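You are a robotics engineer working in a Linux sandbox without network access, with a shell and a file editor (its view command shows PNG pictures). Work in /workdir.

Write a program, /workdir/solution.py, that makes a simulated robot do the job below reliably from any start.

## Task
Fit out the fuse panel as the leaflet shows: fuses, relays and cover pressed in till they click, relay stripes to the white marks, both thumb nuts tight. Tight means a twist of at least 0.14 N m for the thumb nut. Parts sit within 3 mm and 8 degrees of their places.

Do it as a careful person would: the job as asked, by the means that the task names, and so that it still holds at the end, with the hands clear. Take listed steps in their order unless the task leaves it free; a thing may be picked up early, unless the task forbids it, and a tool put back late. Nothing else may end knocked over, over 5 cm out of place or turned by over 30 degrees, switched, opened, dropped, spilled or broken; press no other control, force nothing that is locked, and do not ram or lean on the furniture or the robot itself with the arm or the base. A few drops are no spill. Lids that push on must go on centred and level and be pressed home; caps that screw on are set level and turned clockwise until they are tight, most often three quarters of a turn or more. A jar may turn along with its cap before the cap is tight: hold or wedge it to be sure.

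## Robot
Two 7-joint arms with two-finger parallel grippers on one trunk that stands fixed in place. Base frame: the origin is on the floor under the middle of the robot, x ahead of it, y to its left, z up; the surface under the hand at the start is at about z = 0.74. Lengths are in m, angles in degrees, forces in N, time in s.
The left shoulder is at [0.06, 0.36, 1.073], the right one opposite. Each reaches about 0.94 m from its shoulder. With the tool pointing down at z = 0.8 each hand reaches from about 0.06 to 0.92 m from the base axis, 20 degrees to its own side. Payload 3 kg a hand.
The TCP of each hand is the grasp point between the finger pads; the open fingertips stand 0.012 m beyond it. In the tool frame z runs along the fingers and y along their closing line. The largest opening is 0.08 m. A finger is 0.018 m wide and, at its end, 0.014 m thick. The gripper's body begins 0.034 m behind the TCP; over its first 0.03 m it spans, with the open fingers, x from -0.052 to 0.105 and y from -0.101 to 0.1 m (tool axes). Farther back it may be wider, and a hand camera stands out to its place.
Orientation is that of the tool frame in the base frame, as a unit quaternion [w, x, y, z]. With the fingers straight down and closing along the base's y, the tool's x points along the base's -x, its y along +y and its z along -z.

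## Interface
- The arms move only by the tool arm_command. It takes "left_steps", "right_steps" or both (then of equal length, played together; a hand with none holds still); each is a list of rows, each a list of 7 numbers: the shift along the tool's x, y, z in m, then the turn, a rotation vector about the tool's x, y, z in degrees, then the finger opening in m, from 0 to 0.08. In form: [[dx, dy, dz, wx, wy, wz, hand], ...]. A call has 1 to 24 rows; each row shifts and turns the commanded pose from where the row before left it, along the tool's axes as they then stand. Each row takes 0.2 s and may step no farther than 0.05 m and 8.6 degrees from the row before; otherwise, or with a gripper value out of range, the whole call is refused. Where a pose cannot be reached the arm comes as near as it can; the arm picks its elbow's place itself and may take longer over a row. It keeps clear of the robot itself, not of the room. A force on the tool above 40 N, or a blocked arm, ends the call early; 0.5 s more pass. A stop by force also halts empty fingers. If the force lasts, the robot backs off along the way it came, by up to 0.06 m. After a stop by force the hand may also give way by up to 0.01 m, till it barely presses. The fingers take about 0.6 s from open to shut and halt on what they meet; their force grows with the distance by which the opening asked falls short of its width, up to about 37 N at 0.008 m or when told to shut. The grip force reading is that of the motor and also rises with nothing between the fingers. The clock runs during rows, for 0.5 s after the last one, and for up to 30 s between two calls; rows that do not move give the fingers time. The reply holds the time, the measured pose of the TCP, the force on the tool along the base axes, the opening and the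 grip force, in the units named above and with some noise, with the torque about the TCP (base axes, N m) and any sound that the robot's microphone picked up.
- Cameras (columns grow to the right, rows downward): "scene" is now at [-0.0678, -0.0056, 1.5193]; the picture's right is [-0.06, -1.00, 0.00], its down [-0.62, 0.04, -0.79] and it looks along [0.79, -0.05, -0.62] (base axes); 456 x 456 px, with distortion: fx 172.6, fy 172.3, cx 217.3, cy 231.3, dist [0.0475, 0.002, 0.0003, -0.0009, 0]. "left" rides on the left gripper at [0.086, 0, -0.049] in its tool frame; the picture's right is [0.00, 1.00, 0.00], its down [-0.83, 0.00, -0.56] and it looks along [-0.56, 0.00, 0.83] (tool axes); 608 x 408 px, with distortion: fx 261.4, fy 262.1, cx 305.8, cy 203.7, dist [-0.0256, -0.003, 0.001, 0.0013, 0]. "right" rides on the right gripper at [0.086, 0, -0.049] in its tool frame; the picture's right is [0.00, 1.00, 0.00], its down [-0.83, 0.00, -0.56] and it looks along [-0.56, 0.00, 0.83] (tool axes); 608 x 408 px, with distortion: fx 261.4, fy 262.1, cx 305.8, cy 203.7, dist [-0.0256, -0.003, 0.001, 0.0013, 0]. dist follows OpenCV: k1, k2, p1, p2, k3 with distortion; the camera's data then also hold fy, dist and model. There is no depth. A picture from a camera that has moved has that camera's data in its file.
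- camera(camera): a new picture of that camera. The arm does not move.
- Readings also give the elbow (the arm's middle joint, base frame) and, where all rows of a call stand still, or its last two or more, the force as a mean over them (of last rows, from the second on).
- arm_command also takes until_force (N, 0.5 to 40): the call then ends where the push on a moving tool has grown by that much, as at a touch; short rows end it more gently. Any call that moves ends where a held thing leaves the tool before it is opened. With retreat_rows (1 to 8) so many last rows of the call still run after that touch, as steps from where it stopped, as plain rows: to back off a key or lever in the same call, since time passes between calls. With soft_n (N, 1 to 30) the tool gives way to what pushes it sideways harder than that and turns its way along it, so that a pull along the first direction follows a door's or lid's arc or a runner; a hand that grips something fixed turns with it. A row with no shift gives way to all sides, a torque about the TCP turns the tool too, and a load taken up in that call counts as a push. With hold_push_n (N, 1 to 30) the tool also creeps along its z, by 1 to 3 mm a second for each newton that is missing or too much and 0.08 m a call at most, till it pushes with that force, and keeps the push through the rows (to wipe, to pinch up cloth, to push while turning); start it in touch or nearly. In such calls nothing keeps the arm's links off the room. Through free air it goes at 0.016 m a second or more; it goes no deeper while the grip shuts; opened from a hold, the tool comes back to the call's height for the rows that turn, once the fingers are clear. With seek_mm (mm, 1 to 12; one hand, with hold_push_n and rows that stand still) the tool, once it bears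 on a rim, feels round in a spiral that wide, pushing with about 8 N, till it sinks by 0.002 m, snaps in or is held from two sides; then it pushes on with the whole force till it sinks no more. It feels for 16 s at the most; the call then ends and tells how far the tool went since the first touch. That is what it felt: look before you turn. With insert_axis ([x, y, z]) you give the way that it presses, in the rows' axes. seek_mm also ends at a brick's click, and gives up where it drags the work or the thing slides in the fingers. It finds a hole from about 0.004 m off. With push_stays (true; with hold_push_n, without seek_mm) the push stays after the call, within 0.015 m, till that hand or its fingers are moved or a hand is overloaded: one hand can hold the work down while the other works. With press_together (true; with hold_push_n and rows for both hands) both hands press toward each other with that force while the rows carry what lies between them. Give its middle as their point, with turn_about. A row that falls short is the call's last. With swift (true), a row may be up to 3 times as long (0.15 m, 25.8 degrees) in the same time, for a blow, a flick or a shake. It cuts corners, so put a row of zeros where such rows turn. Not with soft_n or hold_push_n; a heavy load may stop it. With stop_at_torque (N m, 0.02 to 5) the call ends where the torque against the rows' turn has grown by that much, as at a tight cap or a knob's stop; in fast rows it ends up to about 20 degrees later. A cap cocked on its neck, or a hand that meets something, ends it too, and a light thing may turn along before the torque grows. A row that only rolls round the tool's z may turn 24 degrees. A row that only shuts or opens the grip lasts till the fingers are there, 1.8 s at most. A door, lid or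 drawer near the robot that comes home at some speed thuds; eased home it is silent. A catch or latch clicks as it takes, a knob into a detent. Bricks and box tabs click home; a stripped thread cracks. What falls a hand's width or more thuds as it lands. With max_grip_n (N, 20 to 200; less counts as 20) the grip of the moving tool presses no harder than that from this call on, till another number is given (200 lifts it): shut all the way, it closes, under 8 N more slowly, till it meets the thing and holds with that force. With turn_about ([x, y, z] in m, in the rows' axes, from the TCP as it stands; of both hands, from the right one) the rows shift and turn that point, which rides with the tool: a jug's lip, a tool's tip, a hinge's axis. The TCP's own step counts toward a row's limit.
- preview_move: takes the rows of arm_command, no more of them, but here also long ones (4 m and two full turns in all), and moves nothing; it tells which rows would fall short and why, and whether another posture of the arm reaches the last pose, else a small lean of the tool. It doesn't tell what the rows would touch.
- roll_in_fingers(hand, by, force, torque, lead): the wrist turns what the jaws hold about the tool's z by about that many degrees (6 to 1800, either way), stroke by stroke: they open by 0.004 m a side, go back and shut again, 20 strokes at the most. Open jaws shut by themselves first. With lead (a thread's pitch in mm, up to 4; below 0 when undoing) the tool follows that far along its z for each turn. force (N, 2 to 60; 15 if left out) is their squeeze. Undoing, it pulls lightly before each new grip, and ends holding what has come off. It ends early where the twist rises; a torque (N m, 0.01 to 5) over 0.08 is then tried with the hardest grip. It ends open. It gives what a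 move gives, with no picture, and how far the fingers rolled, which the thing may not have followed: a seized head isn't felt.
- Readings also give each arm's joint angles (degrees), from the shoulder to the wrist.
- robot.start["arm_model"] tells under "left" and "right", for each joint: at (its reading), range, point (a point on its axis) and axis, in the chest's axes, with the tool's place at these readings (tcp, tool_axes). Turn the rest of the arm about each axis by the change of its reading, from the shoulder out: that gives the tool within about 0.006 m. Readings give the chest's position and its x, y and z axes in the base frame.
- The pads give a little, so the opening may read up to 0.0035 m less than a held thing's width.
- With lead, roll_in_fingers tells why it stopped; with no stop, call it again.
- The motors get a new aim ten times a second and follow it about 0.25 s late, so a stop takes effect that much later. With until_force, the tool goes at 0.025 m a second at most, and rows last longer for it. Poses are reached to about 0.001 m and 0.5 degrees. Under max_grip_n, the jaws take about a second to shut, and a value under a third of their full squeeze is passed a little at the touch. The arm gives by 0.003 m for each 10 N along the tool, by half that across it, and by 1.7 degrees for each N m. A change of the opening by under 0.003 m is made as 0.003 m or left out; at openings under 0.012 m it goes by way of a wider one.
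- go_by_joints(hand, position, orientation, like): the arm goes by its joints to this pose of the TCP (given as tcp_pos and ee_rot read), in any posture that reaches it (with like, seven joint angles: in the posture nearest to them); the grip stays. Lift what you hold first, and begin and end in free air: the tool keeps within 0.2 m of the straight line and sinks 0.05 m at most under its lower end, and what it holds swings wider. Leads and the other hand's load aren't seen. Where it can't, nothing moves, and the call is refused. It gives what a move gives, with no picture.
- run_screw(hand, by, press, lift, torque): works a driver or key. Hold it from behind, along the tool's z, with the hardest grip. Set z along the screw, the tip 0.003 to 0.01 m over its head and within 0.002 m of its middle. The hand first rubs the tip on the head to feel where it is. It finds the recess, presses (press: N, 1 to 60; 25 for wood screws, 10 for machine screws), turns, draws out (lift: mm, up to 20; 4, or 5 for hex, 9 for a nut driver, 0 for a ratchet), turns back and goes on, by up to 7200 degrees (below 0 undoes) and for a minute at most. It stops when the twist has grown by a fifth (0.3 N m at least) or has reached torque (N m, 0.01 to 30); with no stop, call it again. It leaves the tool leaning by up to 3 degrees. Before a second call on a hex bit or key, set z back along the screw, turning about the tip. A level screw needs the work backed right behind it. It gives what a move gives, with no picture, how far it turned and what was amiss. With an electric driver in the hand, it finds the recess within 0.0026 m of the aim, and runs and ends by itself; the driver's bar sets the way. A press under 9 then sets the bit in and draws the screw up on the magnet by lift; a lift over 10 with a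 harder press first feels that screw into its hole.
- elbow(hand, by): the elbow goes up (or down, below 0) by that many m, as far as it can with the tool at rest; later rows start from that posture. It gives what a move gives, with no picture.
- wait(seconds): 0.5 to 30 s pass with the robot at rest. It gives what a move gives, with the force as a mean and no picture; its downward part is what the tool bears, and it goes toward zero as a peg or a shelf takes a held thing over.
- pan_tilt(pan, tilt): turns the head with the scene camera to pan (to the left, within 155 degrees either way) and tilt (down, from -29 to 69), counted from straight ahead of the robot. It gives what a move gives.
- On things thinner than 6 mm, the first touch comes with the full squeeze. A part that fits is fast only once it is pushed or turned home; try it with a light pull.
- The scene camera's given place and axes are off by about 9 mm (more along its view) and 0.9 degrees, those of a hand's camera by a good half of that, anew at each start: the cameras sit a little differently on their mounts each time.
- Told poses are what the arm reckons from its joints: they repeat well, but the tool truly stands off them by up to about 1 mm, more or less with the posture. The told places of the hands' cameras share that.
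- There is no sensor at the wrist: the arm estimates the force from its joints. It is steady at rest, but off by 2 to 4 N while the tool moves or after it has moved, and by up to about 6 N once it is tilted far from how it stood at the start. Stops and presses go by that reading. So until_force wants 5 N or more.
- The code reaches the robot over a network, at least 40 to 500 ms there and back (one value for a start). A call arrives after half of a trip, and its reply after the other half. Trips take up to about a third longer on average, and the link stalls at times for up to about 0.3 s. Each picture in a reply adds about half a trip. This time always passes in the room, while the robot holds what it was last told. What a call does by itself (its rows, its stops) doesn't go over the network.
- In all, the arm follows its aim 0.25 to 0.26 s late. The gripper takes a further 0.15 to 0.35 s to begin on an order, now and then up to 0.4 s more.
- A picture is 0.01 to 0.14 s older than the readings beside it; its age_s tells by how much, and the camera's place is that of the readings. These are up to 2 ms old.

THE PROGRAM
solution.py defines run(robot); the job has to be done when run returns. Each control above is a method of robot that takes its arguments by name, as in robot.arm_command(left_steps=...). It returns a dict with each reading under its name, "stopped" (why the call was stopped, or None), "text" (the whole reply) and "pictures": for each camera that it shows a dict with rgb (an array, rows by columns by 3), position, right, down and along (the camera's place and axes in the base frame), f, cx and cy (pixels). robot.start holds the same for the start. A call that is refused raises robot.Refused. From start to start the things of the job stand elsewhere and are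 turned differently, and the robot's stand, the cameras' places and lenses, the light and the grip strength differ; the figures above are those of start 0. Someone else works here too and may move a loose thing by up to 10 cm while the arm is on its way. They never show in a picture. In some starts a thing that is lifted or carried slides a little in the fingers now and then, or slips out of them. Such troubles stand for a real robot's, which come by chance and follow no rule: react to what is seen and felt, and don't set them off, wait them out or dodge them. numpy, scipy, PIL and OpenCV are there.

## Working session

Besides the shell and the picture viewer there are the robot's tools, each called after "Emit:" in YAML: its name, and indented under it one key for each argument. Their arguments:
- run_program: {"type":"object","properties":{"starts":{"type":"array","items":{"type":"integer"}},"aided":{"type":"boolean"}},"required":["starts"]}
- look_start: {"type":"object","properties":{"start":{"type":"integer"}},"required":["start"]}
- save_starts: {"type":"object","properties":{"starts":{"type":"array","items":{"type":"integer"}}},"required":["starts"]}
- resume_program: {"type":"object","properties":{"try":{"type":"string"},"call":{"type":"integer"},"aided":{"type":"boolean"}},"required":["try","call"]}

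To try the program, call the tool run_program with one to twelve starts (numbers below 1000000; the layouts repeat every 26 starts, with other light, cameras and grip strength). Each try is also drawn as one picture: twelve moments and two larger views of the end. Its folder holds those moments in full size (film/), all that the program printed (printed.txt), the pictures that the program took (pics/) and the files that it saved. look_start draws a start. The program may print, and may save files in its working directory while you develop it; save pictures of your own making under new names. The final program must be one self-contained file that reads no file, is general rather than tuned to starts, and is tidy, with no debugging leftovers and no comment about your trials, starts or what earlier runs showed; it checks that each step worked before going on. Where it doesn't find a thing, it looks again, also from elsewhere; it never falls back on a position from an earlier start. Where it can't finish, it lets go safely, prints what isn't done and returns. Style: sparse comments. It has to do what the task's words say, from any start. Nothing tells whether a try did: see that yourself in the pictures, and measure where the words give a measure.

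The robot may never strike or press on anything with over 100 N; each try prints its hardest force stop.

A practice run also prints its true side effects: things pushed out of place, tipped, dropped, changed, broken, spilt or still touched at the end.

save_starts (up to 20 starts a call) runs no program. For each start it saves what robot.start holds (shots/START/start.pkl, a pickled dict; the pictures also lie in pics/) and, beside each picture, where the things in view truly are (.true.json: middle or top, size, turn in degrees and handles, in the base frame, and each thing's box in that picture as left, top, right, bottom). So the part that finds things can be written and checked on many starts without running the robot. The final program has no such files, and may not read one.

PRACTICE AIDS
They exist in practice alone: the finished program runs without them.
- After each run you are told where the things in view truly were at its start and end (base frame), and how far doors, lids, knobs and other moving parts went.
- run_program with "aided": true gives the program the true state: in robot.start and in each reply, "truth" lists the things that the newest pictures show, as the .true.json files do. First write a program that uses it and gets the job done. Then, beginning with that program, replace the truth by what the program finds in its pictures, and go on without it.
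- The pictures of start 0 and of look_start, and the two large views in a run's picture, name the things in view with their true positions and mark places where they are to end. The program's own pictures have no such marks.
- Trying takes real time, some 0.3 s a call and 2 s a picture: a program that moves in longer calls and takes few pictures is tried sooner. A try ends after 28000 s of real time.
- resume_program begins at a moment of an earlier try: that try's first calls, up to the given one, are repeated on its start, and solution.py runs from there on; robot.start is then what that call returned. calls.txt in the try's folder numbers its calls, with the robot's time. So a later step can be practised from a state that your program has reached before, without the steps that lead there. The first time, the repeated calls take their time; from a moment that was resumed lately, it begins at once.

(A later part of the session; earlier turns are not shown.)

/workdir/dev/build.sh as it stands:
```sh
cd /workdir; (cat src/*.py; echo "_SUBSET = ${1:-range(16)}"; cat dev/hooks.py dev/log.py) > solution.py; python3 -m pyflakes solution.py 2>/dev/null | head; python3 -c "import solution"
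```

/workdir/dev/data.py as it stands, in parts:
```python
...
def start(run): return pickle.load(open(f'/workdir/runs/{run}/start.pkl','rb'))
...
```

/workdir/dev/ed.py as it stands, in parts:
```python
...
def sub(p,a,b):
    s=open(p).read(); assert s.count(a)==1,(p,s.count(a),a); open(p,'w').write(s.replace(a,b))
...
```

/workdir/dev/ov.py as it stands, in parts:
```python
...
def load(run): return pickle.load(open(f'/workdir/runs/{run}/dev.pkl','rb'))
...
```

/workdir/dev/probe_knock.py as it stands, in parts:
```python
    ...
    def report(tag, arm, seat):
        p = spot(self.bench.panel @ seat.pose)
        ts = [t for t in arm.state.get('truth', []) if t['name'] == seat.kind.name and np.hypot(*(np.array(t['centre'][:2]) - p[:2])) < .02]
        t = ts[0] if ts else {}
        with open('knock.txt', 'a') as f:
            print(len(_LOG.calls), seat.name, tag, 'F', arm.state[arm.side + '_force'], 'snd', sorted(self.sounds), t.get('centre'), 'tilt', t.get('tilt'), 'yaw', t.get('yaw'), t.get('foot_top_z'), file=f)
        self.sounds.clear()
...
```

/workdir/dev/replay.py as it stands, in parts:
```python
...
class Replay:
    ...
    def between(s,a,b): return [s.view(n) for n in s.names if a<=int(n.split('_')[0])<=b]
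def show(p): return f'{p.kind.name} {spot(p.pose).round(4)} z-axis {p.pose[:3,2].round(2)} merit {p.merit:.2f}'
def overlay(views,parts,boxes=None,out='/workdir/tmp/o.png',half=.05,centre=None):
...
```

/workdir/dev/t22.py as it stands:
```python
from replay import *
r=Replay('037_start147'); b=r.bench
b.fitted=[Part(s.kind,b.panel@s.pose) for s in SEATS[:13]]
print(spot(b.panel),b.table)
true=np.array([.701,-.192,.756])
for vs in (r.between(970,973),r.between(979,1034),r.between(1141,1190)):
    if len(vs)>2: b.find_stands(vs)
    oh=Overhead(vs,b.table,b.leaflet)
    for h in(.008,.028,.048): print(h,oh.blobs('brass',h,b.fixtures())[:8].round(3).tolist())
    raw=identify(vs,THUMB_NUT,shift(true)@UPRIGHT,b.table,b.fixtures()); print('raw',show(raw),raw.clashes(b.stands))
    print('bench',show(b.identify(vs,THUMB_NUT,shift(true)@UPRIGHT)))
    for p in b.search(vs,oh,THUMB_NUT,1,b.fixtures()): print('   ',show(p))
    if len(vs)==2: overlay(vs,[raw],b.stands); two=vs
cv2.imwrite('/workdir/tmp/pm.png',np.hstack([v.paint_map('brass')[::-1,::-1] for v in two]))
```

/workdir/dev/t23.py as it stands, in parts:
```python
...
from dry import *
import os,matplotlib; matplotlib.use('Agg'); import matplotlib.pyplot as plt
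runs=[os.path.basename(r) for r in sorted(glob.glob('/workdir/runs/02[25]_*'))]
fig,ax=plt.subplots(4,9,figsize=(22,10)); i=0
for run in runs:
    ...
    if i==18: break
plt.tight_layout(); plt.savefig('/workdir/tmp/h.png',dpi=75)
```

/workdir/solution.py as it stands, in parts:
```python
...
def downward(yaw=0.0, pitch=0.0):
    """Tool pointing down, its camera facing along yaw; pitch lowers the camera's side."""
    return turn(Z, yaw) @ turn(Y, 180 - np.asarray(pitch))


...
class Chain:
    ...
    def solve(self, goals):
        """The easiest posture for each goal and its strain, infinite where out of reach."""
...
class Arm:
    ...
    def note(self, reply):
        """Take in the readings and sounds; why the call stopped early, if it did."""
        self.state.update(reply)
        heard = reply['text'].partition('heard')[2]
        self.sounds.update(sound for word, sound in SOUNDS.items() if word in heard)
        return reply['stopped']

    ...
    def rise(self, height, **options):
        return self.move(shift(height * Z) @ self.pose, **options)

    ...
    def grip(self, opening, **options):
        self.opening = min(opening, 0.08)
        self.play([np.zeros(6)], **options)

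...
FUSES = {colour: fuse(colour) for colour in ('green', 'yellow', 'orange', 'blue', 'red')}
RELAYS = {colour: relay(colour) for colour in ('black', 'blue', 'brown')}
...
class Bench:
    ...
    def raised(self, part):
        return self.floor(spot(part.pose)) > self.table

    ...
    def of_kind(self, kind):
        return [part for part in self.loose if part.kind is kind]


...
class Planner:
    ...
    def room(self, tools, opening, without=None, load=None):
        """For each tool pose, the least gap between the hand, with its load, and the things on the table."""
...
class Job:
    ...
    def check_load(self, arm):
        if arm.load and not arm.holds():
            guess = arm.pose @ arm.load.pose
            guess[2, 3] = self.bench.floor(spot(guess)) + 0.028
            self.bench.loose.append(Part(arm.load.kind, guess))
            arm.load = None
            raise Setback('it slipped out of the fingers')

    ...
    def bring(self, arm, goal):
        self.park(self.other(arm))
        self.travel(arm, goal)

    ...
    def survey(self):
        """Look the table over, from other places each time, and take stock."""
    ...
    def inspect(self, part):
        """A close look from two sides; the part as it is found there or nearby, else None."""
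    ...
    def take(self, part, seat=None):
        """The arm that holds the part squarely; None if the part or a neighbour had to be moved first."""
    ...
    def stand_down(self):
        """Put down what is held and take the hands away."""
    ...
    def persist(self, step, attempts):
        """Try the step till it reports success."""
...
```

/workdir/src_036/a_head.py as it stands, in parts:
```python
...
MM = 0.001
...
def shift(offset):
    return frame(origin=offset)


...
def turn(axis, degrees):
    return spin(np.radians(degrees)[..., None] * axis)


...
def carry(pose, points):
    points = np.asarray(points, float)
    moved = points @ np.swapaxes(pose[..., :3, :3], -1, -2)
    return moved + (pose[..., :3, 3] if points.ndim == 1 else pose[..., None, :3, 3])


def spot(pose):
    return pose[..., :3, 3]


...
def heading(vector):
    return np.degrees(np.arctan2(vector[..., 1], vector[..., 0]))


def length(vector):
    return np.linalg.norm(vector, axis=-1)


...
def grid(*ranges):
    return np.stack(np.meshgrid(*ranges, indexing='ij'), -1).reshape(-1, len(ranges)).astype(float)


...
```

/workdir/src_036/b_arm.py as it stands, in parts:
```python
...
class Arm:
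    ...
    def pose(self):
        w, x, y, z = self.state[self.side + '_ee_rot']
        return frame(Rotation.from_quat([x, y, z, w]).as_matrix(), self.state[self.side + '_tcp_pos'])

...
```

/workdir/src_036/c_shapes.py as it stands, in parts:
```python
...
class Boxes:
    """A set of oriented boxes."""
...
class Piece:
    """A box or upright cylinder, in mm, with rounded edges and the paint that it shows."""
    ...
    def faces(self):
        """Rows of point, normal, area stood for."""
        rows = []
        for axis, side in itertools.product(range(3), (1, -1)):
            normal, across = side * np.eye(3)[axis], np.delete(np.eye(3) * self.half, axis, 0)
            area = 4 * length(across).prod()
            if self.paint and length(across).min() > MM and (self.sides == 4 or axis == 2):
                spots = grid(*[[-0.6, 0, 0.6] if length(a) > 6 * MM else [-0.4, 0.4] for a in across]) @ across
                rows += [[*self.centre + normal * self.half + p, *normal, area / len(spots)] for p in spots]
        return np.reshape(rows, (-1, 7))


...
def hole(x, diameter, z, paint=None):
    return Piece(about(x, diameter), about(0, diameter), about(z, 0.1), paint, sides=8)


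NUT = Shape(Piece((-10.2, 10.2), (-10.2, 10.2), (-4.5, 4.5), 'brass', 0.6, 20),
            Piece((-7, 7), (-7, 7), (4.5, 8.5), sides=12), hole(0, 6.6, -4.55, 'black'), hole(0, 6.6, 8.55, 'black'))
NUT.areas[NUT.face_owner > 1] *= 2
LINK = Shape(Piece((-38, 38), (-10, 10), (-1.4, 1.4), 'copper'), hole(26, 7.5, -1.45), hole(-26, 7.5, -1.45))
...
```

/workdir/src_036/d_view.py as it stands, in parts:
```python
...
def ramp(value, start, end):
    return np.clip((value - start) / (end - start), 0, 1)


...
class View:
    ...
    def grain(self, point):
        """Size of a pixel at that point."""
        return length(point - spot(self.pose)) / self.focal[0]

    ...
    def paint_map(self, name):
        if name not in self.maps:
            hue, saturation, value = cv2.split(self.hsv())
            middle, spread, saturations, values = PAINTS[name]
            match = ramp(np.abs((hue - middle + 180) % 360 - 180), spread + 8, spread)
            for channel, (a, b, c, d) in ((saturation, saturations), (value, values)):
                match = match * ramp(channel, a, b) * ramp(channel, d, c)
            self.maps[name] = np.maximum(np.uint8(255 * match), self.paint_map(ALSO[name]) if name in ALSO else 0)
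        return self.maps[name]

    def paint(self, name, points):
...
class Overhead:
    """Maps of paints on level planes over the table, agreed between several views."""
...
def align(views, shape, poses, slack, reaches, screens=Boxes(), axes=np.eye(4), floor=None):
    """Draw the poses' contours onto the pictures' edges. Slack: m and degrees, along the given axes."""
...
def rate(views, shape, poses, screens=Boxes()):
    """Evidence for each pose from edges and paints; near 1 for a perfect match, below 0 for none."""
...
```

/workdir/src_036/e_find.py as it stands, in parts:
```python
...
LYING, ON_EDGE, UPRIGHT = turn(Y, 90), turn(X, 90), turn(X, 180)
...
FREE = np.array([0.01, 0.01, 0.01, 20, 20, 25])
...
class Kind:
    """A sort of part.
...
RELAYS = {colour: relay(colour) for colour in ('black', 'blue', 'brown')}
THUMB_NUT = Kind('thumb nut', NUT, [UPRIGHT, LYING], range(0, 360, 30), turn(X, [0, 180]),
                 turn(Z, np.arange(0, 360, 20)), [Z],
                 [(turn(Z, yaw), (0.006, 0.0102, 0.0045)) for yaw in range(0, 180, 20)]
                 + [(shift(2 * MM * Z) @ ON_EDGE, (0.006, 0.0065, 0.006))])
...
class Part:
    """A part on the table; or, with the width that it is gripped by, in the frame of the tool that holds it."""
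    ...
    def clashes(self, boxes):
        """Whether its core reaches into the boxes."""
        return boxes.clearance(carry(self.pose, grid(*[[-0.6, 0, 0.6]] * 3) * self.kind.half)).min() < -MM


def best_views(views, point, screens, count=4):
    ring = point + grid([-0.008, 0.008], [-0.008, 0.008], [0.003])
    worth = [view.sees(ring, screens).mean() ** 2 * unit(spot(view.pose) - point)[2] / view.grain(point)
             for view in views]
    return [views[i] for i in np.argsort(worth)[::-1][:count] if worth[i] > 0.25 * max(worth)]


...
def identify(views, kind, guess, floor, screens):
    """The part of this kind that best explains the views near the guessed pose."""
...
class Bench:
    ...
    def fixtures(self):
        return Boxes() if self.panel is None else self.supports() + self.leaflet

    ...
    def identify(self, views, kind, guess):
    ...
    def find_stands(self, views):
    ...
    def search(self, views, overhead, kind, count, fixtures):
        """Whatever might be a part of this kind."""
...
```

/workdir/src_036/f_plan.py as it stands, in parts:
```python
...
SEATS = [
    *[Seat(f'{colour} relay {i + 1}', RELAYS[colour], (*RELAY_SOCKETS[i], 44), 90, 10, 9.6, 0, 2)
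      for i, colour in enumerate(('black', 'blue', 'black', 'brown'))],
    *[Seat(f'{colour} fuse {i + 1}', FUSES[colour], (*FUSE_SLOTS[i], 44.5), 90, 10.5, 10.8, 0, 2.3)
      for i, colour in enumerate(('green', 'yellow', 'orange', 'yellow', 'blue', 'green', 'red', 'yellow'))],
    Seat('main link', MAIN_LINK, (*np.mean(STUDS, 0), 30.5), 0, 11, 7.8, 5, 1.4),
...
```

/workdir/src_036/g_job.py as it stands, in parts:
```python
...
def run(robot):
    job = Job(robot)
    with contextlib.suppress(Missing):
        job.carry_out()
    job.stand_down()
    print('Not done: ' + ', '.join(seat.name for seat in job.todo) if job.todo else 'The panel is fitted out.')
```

```bash
cd /workdir; python3 - <<'E'
s=open('dev/t23.py').read()
s=s.replace("import os,matplotlib; matplotlib.use('Agg'); import matplotlib.pyplot as plt","import os")
s=s.replace("fig,ax=plt.subplots(4,9,figsize=(22,10)); i=0","W=200; im=np.full((4*W,8*W,3),255,np.uint8); i=0")
a=s.index("        a=ax["); b=s.index("    i+=1")
s=s[:a]+"""        t=im[(2*(i//8)+row)*W:,i%8*W:][:W,:W]; lo,hi=(20,60) if p==0 else (0,1.6)
        for y in(.2,.4,.6,.8): t[int(W*(1-y))]=220
        for x in((30,40,50) if p==0 else (.4,.8,1.2)): t[:,int(W*(x-lo)/(hi-lo))]=220
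        t[0]=t[:,0]=0
        for d,col in((wood,(255,0,0)),(nut,(0,0,255))):
            x=np.clip((d[:,p]-lo)/(hi-lo)*W,0,W-1).astype(int); y=np.clip((1-d[:,q])*W,0,W-1).astype(int); t[y,x]=col
        cv2.putText(t,run[1:3]+'/'+run[9:],(3,W-5),0,.45,(0,0,0))
"""+s[b:]
s=s.replace("i==18","i==16").replace("plt.tight_layout(); plt.savefig('/workdir/tmp/h.png',dpi=75)","cv2.imwrite('/workdir/tmp/h.png',im)")
open('dev/t23.py','w').write(s)
E
dev/py dev/t23.py
```

```text
(no output)
```

View /workdir/tmp/h.png

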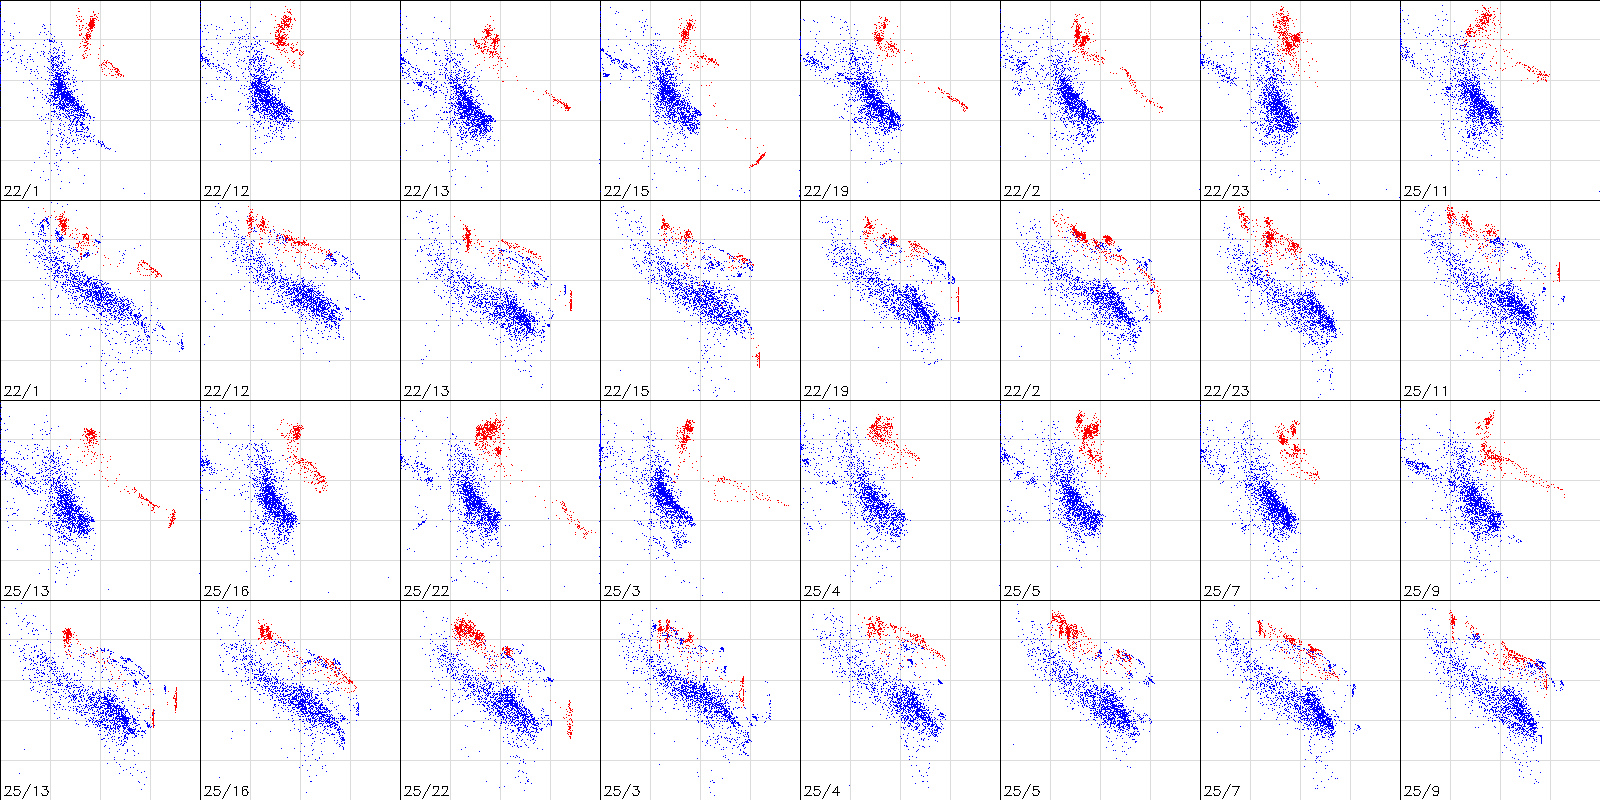

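```bash
cd /workdir; cat dev/ed.py; cat dev/held.py; dev/py dev/idn.py nut runs/02[2-5]_* runs/03[0-2]_* 2>&1 | tail -3
```

```text
A,B,C,D,E,F,G=['/workdir/src/'+f for f in('a_head.py','b_arm.py','c_shapes.py','d_view.py','e_find.py','f_plan.py','g_job.py')]
def sub(p,a,b):
    s=open(p).read(); assert s.count(a)==1,(p,s.count(a),a); open(p,'w').write(s.replace(a,b))
def between(p,a,b,new):
    s=open(p).read(); i=s.index(a); j=s.index(b,i+1); open(p,'w').write(s[:i]+new+s[j:])
"""held.py runs...: re-run find_held with the logged priors (or free: ignoring the prior's detail)"""
from acc import *
rows=collections.defaultdict(list); bad=[]
for run in sys.argv[1:]:
    for r in records(run):
        if r['name']!='find_held': continue
        k,t,T=r['kind'],r['t'],r['tool']; v=view(run,r['n']); role='give' if r['prior'][2,2]<.7 else 'take' if abs(T[2,2])<.85 else 'seat'
        p=find_held(v,Part(k,r['prior'])); P=T@p.pose
        Pf=align([v],k.shape,P,SLIDING,np.array([1.5,1,.7,.7])*MM,axes=T)[0]
        row=[]
        for Q in(P,Pf,T@r['prior']): row+=[*T[:3,:3].T@(middle(k,Q)-t['centre'])*1e3,degrees_from(-Q[2,2])-t['tilt']]
        rows[role,k.family,run[-2:],r['side'][0]].append(row+[p.merit])
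        if np.linalg.norm(row[:3])>2.7 or abs(row[3])>5: bad.append(tile(v,k,[P,T@r['prior']],size=260,text=f"{run[-2:]} {r['n']} {np.round(row[:4]).astype(int)} {p.merit:.1f}"))
np.set_printoptions(precision=1)
for key in sorted(rows):
    a=np.array(rows[key]); m,s=a.mean(0),a.std(0); print(*key,len(a),'fit',m[:4],s[[0,2,3]],'free',m[[4,6,7]],s[[4,6,7]],'prior',m[[8,10,11]],s[[8,10,11]],'m%.2f'%a[:,12].min())
if bad: sheet(bad[:15],5)
99 median [1.11 0.   1.09 1.18] p10 [0.79 0.84]
22/15#134 e0.6 tilt0/0 m0.57(0.50); 23/4#253 e0.4 tilt90/90 m0.60(0.47); 23/4#256 e0.5 tilt90/90 m0.59(0.63); 23/4#259 e0.3 tilt90/90 m0.49(0.64); 24/0#182 e14.5 tilt6/0 m0.07(0.81)
```

```bash
cd /workdir; cat > tmp/e.py <<'E'
from ed import *
sub(D,"""                match = match * ramp(channel, a, b) * ramp(channel, d, c)
""","""                match = match * ramp(channel, a, b) * ramp(channel, d, c)
            if name == 'brass':  # wood has the same hue, but is paler at any brightness
                match *= ramp(saturation + 0.36 * value, 0.85, 0.97)
""")
sub(E,"THUMB_NUT = Kind('thumb nut', NUT, [UPRIGHT, LYING], range(0, 360, 30), turn(X, [0, 180]),","THUMB_NUT = Kind('thumb nut', NUT, [UPRIGHT, LYING, turn(Y, 45)], range(0, 360, 30), turn(X, [0, 180]),")
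E
dev/py tmp/e.py; dev/py dev/t22.py | grep -v "merit -"; dev/py dev/idn.py nut runs/02[2-5]_* runs/03[0-2]_* 2>&1 | tail -3
```

```text
[0.62897413 0.07497666 0.73938063] 0.739380625327294
0.008 [[0.701, -0.189, 0.747], [0.431, -0.228, 0.747]]
0.028 [[0.698, -0.198, 0.767], [0.464, -0.24, 0.767], [0.59, -0.177, 0.767]]
0.048 [[0.626, -0.018, 0.787], [0.68, -0.201, 0.787], [0.587, -0.186, 0.787], [0.5, -0.249, 0.787], [0.716, -0.216, 0.787]]
raw thumb nut [ 0.7032 -0.1925  0.7515] z-axis [ 0.39  0.12 -0.91] merit 0.43 True
    thumb nut [ 0.4262 -0.2277  0.748 ] z-axis [-0.  0. -1.] merit 0.65
    thumb nut [ 0.4291 -0.2286  0.7496] z-axis [-0.15 -0.08 -0.99] merit 0.39
    thumb nut [ 0.6976 -0.195   0.76  ] z-axis [ 0.42  0.19 -0.89] merit 0.18
0.008 [[0.425, -0.228, 0.747], [0.701, -0.192, 0.747]]
0.028 [[0.425, -0.228, 0.767], [0.701, -0.192, 0.767], [0.671, 0.372, 0.767], [0.668, 0.291, 0.767], [0.668, 0.333, 0.767], [0.614, 0.333, 0.767], [0.671, 0.402, 0.767]]
0.048 [[0.419, -0.222, 0.787], [0.425, -0.249, 0.787], [0.704, -0.165, 0.787], [0.674, 0.303, 0.787], [0.674, 0.342, 0.787]]
raw thumb nut [ 0.7024 -0.194   0.7529] z-axis [ 0.45  0.24 -0.86] merit 0.20 False
bench thumb nut [ 0.7024 -0.194   0.7529] z-axis [ 0.45  0.24 -0.86] merit 0.20
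    thumb nut [ 0.4258 -0.2276  0.7481] z-axis [-0. -0. -1.] merit 0.79
    thumb nut [ 0.4255 -0.228   0.7496] z-axis [ 0.34  0.94 -0.  ] merit 0.22
0.008 [[0.701, -0.192, 0.747]]
0.028 [[0.701, -0.192, 0.767], [0.668, 0.372, 0.767], [0.668, 0.288, 0.767], [0.668, 0.333, 0.767], [0.611, 0.33, 0.767], [0.671, 0.402, 0.767], [0.614, 0.375, 0.767]]
0.048 [[0.638, -0.066, 0.787], [0.704, -0.165, 0.787], [0.677, 0.303, 0.787], [0.68, -0.213, 0.787]]
raw thumb nut [ 0.7031 -0.1941  0.7521] z-axis [ 0.38  0.33 -0.87] merit 0.17 False
bench thumb nut [ 0.7031 -0.1941  0.7521] z-axis [ 0.38  0.33 -0.87] merit 0.17
    thumb nut [ 0.7033 -0.1942  0.752 ] z-axis [ 0.4   0.32 -0.86] merit 0.18
    thumb nut [ 0.7031 -0.1941  0.7521] z-axis [ 0.38  0.33 -0.87] merit 0.17
99 median [1.09 0.   1.08 1.18] p10 [0.74 0.84]
22/15#134 e0.6 tilt0/0 m0.53(0.50); 23/3#141 e1.2 tilt2/0 m0.56(0.70); 23/4#253 e0.4 tilt90/90 m0.59(0.47); 23/4#256 e0.4 tilt90/90 m0.59(0.63); 23/4#259 e0.3 tilt90/90 m0.50(0.64); 24/0#182 e14.8 tilt0/0 m0.12(0.81)
```

View /workdir/tmp/o.png

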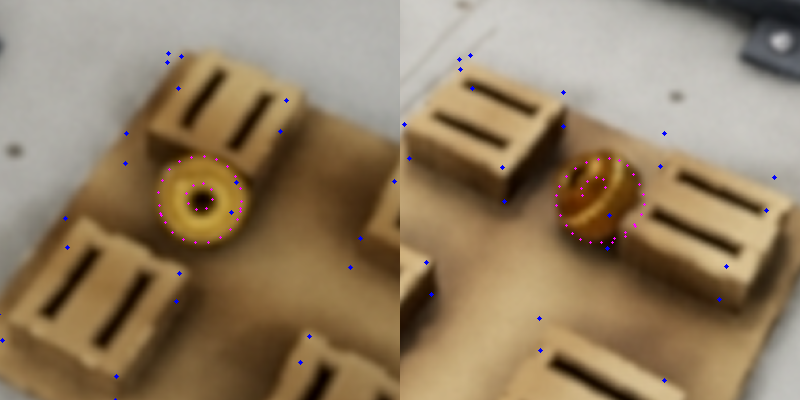

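```bash
cd /workdir; cat > dev/t24.py <<'E'
from replay import *
r=Replay('037_start147'); b=r.bench
b.fitted=[Part(s.kind,b.panel@s.pose) for s in SEATS[:13]]
true=np.array([.701,-.192,.756]); first=b.stands
print('rack first',spot(first.poses[3]).round(4),heading(first.poses[3][:3,0]))
two=r.between(970,973); vs=r.between(979,1034); b.find_stands(vs)
print('rack later',spot(b.stands.poses[3]).round(4),heading(b.stands.poses[3][:3,0]))
for name,V in(('two',two),('survey',best_views(vs,true,b.fixtures()))):
  for floor in (None,b.table,b.table+.004):
    P=shift(true)@turn(Z,np.arange(0,360,30))@turn(Y,45)
    P=align(V,NUT,P,FREE,np.array([5,4,3,2,1.5,1])*MM,floor=floor); m=rate(V,NUT,P)/.75; p=Part(THUMB_NUT,P[m.argmax()],m.max())
    print(name,floor,show(p),'screens',rate(V,NUT,p.pose[None],b.fixtures())/.75,rate(V,NUT,p.pose[None],first)/.75,'lowest',carry(p.pose,NUT.points)[:,2].min()-b.table,carry(p.pose,NUT.corners)[:,2].min()-b.table,[round(v.grain(true)*1e3,2) for v in V])
    if name=='two' and floor is None: best=p
overlay(two+V[:2]+best_views(r.first,true,Boxes())[:2],[best],b.stands,half=.08)
a=cv2.imread('/workdir/tmp/o.png')
overlay(two+V[:2]+best_views(r.first,true,Boxes())[:2],[best],first,half=.08)
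a[400:,800:]=cv2.imread('/workdir/tmp/o.png')[400:,:800]; cv2.imwrite('/workdir/tmp/o.png',a)
E
dev/py dev/t24.py
```

```text
rack first [ 0.6942 -0.2157  0.7414] -89.63983223670158
rack later [ 0.6958 -0.2161  0.7414] -90.31745573210306
two None thumb nut [ 0.7026 -0.1925  0.7532] z-axis [-0.64 -0.33  0.69] merit 0.34 screens [0.32006896] [0.32617617] lowest 0.004143830506185275 0.0031121130298745747 [np.float64(1.02), np.float64(0.93)]
two 0.739380625327294 thumb nut [ 0.7025 -0.1925  0.7531] z-axis [-0.54 -0.41  0.73] merit 0.33 screens [0.31683104] [0.31683104] lowest 0.004343543489744528 0.0013448253026412393 [np.float64(1.02), np.float64(0.93)]
two 0.743380625327294 thumb nut [ 0.7025 -0.1925  0.7533] z-axis [-0.64 -0.33  0.7 ] merit 0.36 screens [0.33531599] [0.33777713] lowest 0.004364130681099421 0.003001928697470513 [np.float64(1.02), np.float64(0.93)]
survey None thumb nut [ 0.7027 -0.1932  0.753 ] z-axis [-0.6  -0.29  0.74] merit 0.19 screens [0.1541393] [0.14106845] lowest 0.004369036058451292 0.003035363926349288 [np.float64(1.31), np.float64(1.39), np.float64(1.44), np.float64(1.6)]
survey 0.739380625327294 thumb nut [ 0.703  -0.1934  0.7528] z-axis [-0.65 -0.28  0.71] merit 0.18 screens [0.15112652] [0.13728156] lowest 0.0038790812483701087 0.0016049479878227357 [np.float64(1.31), np.float64(1.39), np.float64(1.44), np.float64(1.6)]
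survey 0.743380625327294 thumb nut [ 0.7026 -0.193   0.7531] z-axis [-0.58 -0.31  0.75] merit 0.18 screens [0.13022309] [0.13470857] lowest 0.00444522609329967 0.003183853210376286 [np.float64(1.31), np.float64(1.39), np.float64(1.44), np.float64(1.6)]
```

View /workdir/tmp/o.png

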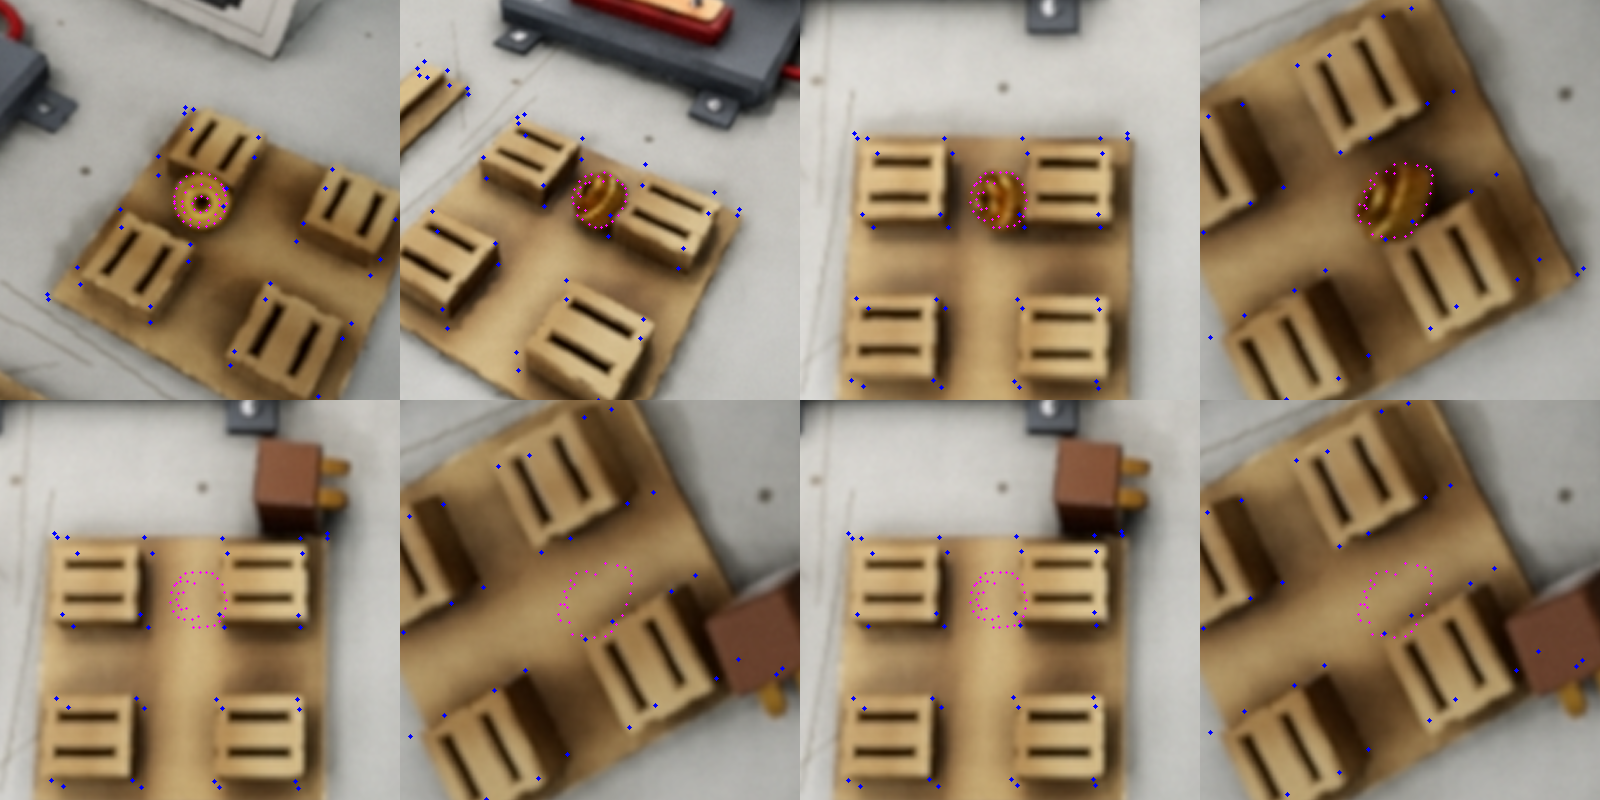

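```bash
cd /workdir; cat > dev/t25.py <<'E'
from replay import *
r=Replay('037_start147'); b=r.bench
b.fitted=[Part(s.kind,b.panel@s.pose) for s in SEATS[:13]]
true=np.array([.7026,-.1925,.7532])
for vs in (r.between(970,973),r.between(979,1034),r.between(1141,1190),r.between(1196,1232)):
    if len(vs)>2: b.find_stands(vs)
    oh=Overhead(vs,b.table,b.leaflet); print('--',len(vs))
    raw=identify(vs,THUMB_NUT,shift(true)@UPRIGHT,b.floor(true),b.fixtures()); print('raw',show(raw),raw.clashes(b.stands))
    for p in b.search(vs,oh,THUMB_NUT,1,b.fixtures()):
        if p.merit>0: print('   ',show(p))
E
cat > tmp/e.py <<'E'
from ed import *
sub(C,"""            if self.paint and length(across).min() > MM and (self.sides == 4 or axis == 2):
                spots = grid(*[[-0.6, 0, 0.6] if length(a) > 6 * MM else [-0.4, 0.4] for a in across]) @ across
""","""            if self.paint and length(across).min() > MM:
                spots = grid(*[[-0.6, 0, 0.6] if length(a) > 6 * MM else [-0.4, 0.4] for a in across]) @ across
                spots *= 1 if self.sides == 4 or axis == 2 else 0.4
""")
sub(C,"""            Piece((-7, 7), (-7, 7), (4.5, 8.5), sides=12), hole(0, 6.6, -4.55, 'black'), hole(0, 6.6, 8.55, 'black'))
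NUT.areas[NUT.face_owner > 1] *= 2""","""            Piece((-7, 7), (-7, 7), (4.5, 8.5), 'brass', sides=12),
            hole(0, 6.6, -4.55, 'black'), hole(0, 6.6, 8.55, 'black'))
NUT.areas *= np.choose(NUT.face_owner, [1, 0.8, 2, 2])[:, None]""")
E
dev/py tmp/e.py; dev/py dev/t25.py; dev/py dev/idn.py nut runs/02[2-5]_* runs/03[0-2]_* 2>&1 | tail -3
```

```text
-- 2
raw thumb nut [ 0.7026 -0.1929  0.7528] z-axis [-0.61  0.43  0.66] merit 0.56 False
    thumb nut [ 0.4259 -0.2277  0.748 ] z-axis [-0. -0. -1.] merit 0.78
    thumb nut [ 0.4289 -0.2287  0.7495] z-axis [-0.16  0.11 -0.98] merit 0.50
    thumb nut [ 0.6977 -0.195   0.7598] z-axis [ 0.42  0.18 -0.89] merit 0.24
    thumb nut [ 0.631  -0.0139  0.791 ] z-axis [-0.87 -0.48  0.07] merit 0.26
-- 18
raw thumb nut [ 0.7047 -0.1943  0.7496] z-axis [-0.95 -0.32  0.  ] merit 0.49 False
    thumb nut [ 0.4258 -0.2276  0.7481] z-axis [-0.  0. -1.] merit 0.70
    thumb nut [ 0.4258 -0.2276  0.7481] z-axis [-0. -0. -1.] merit 0.71
    thumb nut [ 0.4258 -0.2275  0.7496] z-axis [-0.4   0.92  0.  ] merit 0.54
-- 16
raw thumb nut [ 0.7036 -0.1939  0.7506] z-axis [-0.07 -0.67  0.74] merit 0.42 False
    thumb nut [ 0.7039 -0.1938  0.7503] z-axis [ 0.   -0.67  0.74] merit 0.43
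    thumb nut [ 0.7039 -0.1938  0.7503] z-axis [ 0.   -0.67  0.74] merit 0.43
    thumb nut [ 0.6376 -0.0674  0.782 ] z-axis [-0.41  0.22 -0.89] merit 0.69
-- 12
raw thumb nut [ 0.7045 -0.1934  0.7496] z-axis [ 0.63  0.78 -0.  ] merit 0.41 False
    thumb nut [ 0.7025 -0.1921  0.7528] z-axis [-0.98 -0.05  0.17] merit 0.59
    thumb nut [ 0.7052 -0.1927  0.7496] z-axis [ 0.5   0.86 -0.  ] merit 0.43
    thumb nut [ 0.6379 -0.0677  0.782 ] z-axis [-0.41  0.22 -0.88] merit 0.64
99 median [1.07 0.   1.22 1.18] p10 [0.9  0.84]
24/0#182 e13.7 tilt7/0 m0.17(0.81); 24/0#190 e1.4 tilt5/0 m0.57(0.85)
```

```bash
cd /workdir
cat > dev/rain.py <<'E'


def _rain(s):
    s.persist(s.survey, 3)
    b = s.bench; rng = np.random.default_rng(int(_LOG.start['left_tcp_pos'][0] * 1e4)); report = []
    def fetch(kind, others):
        def mine():
            return [p for p in b.of_kind(kind) if all(length((spot(p.pose) - o)[:2]) > 0.03 for o in others)]
        def step():
            seen = None
            for surveys in range(3):
                for part in sorted(mine(), key=lambda p: (not b.raised(p), p.merit > 0, -p.merit)):
                    with contextlib.suppress(Setback):
                        if not seen: seen = s.inspect(part)
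                        if seen not in mine(): seen = None
                if seen or surveys == 2: break
                s.survey()
            if not seen: raise Missing
            return s.take(seen, next(seat for seat in SEATS if seat.kind is kind)) is not None
        try:
            if s.persist(step, 9): return next(a for a in s.arms if a.load)
        except Missing: return 'missing'
        return 'stuck'
    plugs = [FUSES[rng.choice(['yellow', 'orange'])], FUSES[rng.choice(['red', 'blue', 'green'])], RELAYS[rng.choice(['brown', 'black', 'blue'])]]
    for kind, sites in zip([THUMB_NUT] + plugs, ['RFRP', 'RF', 'RP', 'RFP']):
        parts = sorted(b.of_kind(kind), key=lambda p: spot(p.pose)[0])
        others = [spot(p.pose) for p in parts[1:]]
        arm = fetch(kind, others)
        for site in sites:
            if isinstance(arm, str): break
            for attempt in range(12):
                if site == 'P': goal = carry(b.panel, [rng.uniform(.112, .135), rng.uniform(-.14, .09), 0])
                else: goal = carry(b.stands.poses[0 if site == 'F' else 3], rng.uniform(-.04, .04, 3))
                goal[2] = b.table + rng.uniform(.055, .085)
                tools = shift(goal) @ downward(np.arange(0, 360, 30), 0)
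                cost = arm.chain.solve(tools)[1] + 99 * (s.planner.room(tools, arm.width, load=arm.load) < .02)
                if cost.min() < 50: break
            else:
                site = site.lower(); tools = (shift([.5, .1 * arm.sign, .82]) @ downward())[None]; cost = np.zeros(1)
            with contextlib.suppress(Setback):
                s.bring(arm, tools[cost.argmin()])
                _LOG.note('!! FORCED DROP', kind.name, site, spot(arm.pose).round(3))
                arm.grip(arm.load.width + 0.012); arm.rise(0.03); arm.grip(0); s.check_load(arm)
            s.failed_grips = []; s.stand_down(); n = len(_LOG.calls)
            arm = fetch(kind, others)
            report.append(f"{kind.name.split()[0][:3]}{kind.family[0]}:{site}@{n}+{len(_LOG.calls) - n}{'' if not isinstance(arm, str) else arm.upper()}")
        s.stand_down()
    _LOG.note('REPORT', *report); print(*report); _LOG.events[:] = []
Job.carry_out = _rain
E
sh dev/build.sh; cat dev/rain.py >> solution.py; python3 -c "import solution"
```

```text
(no output)
```

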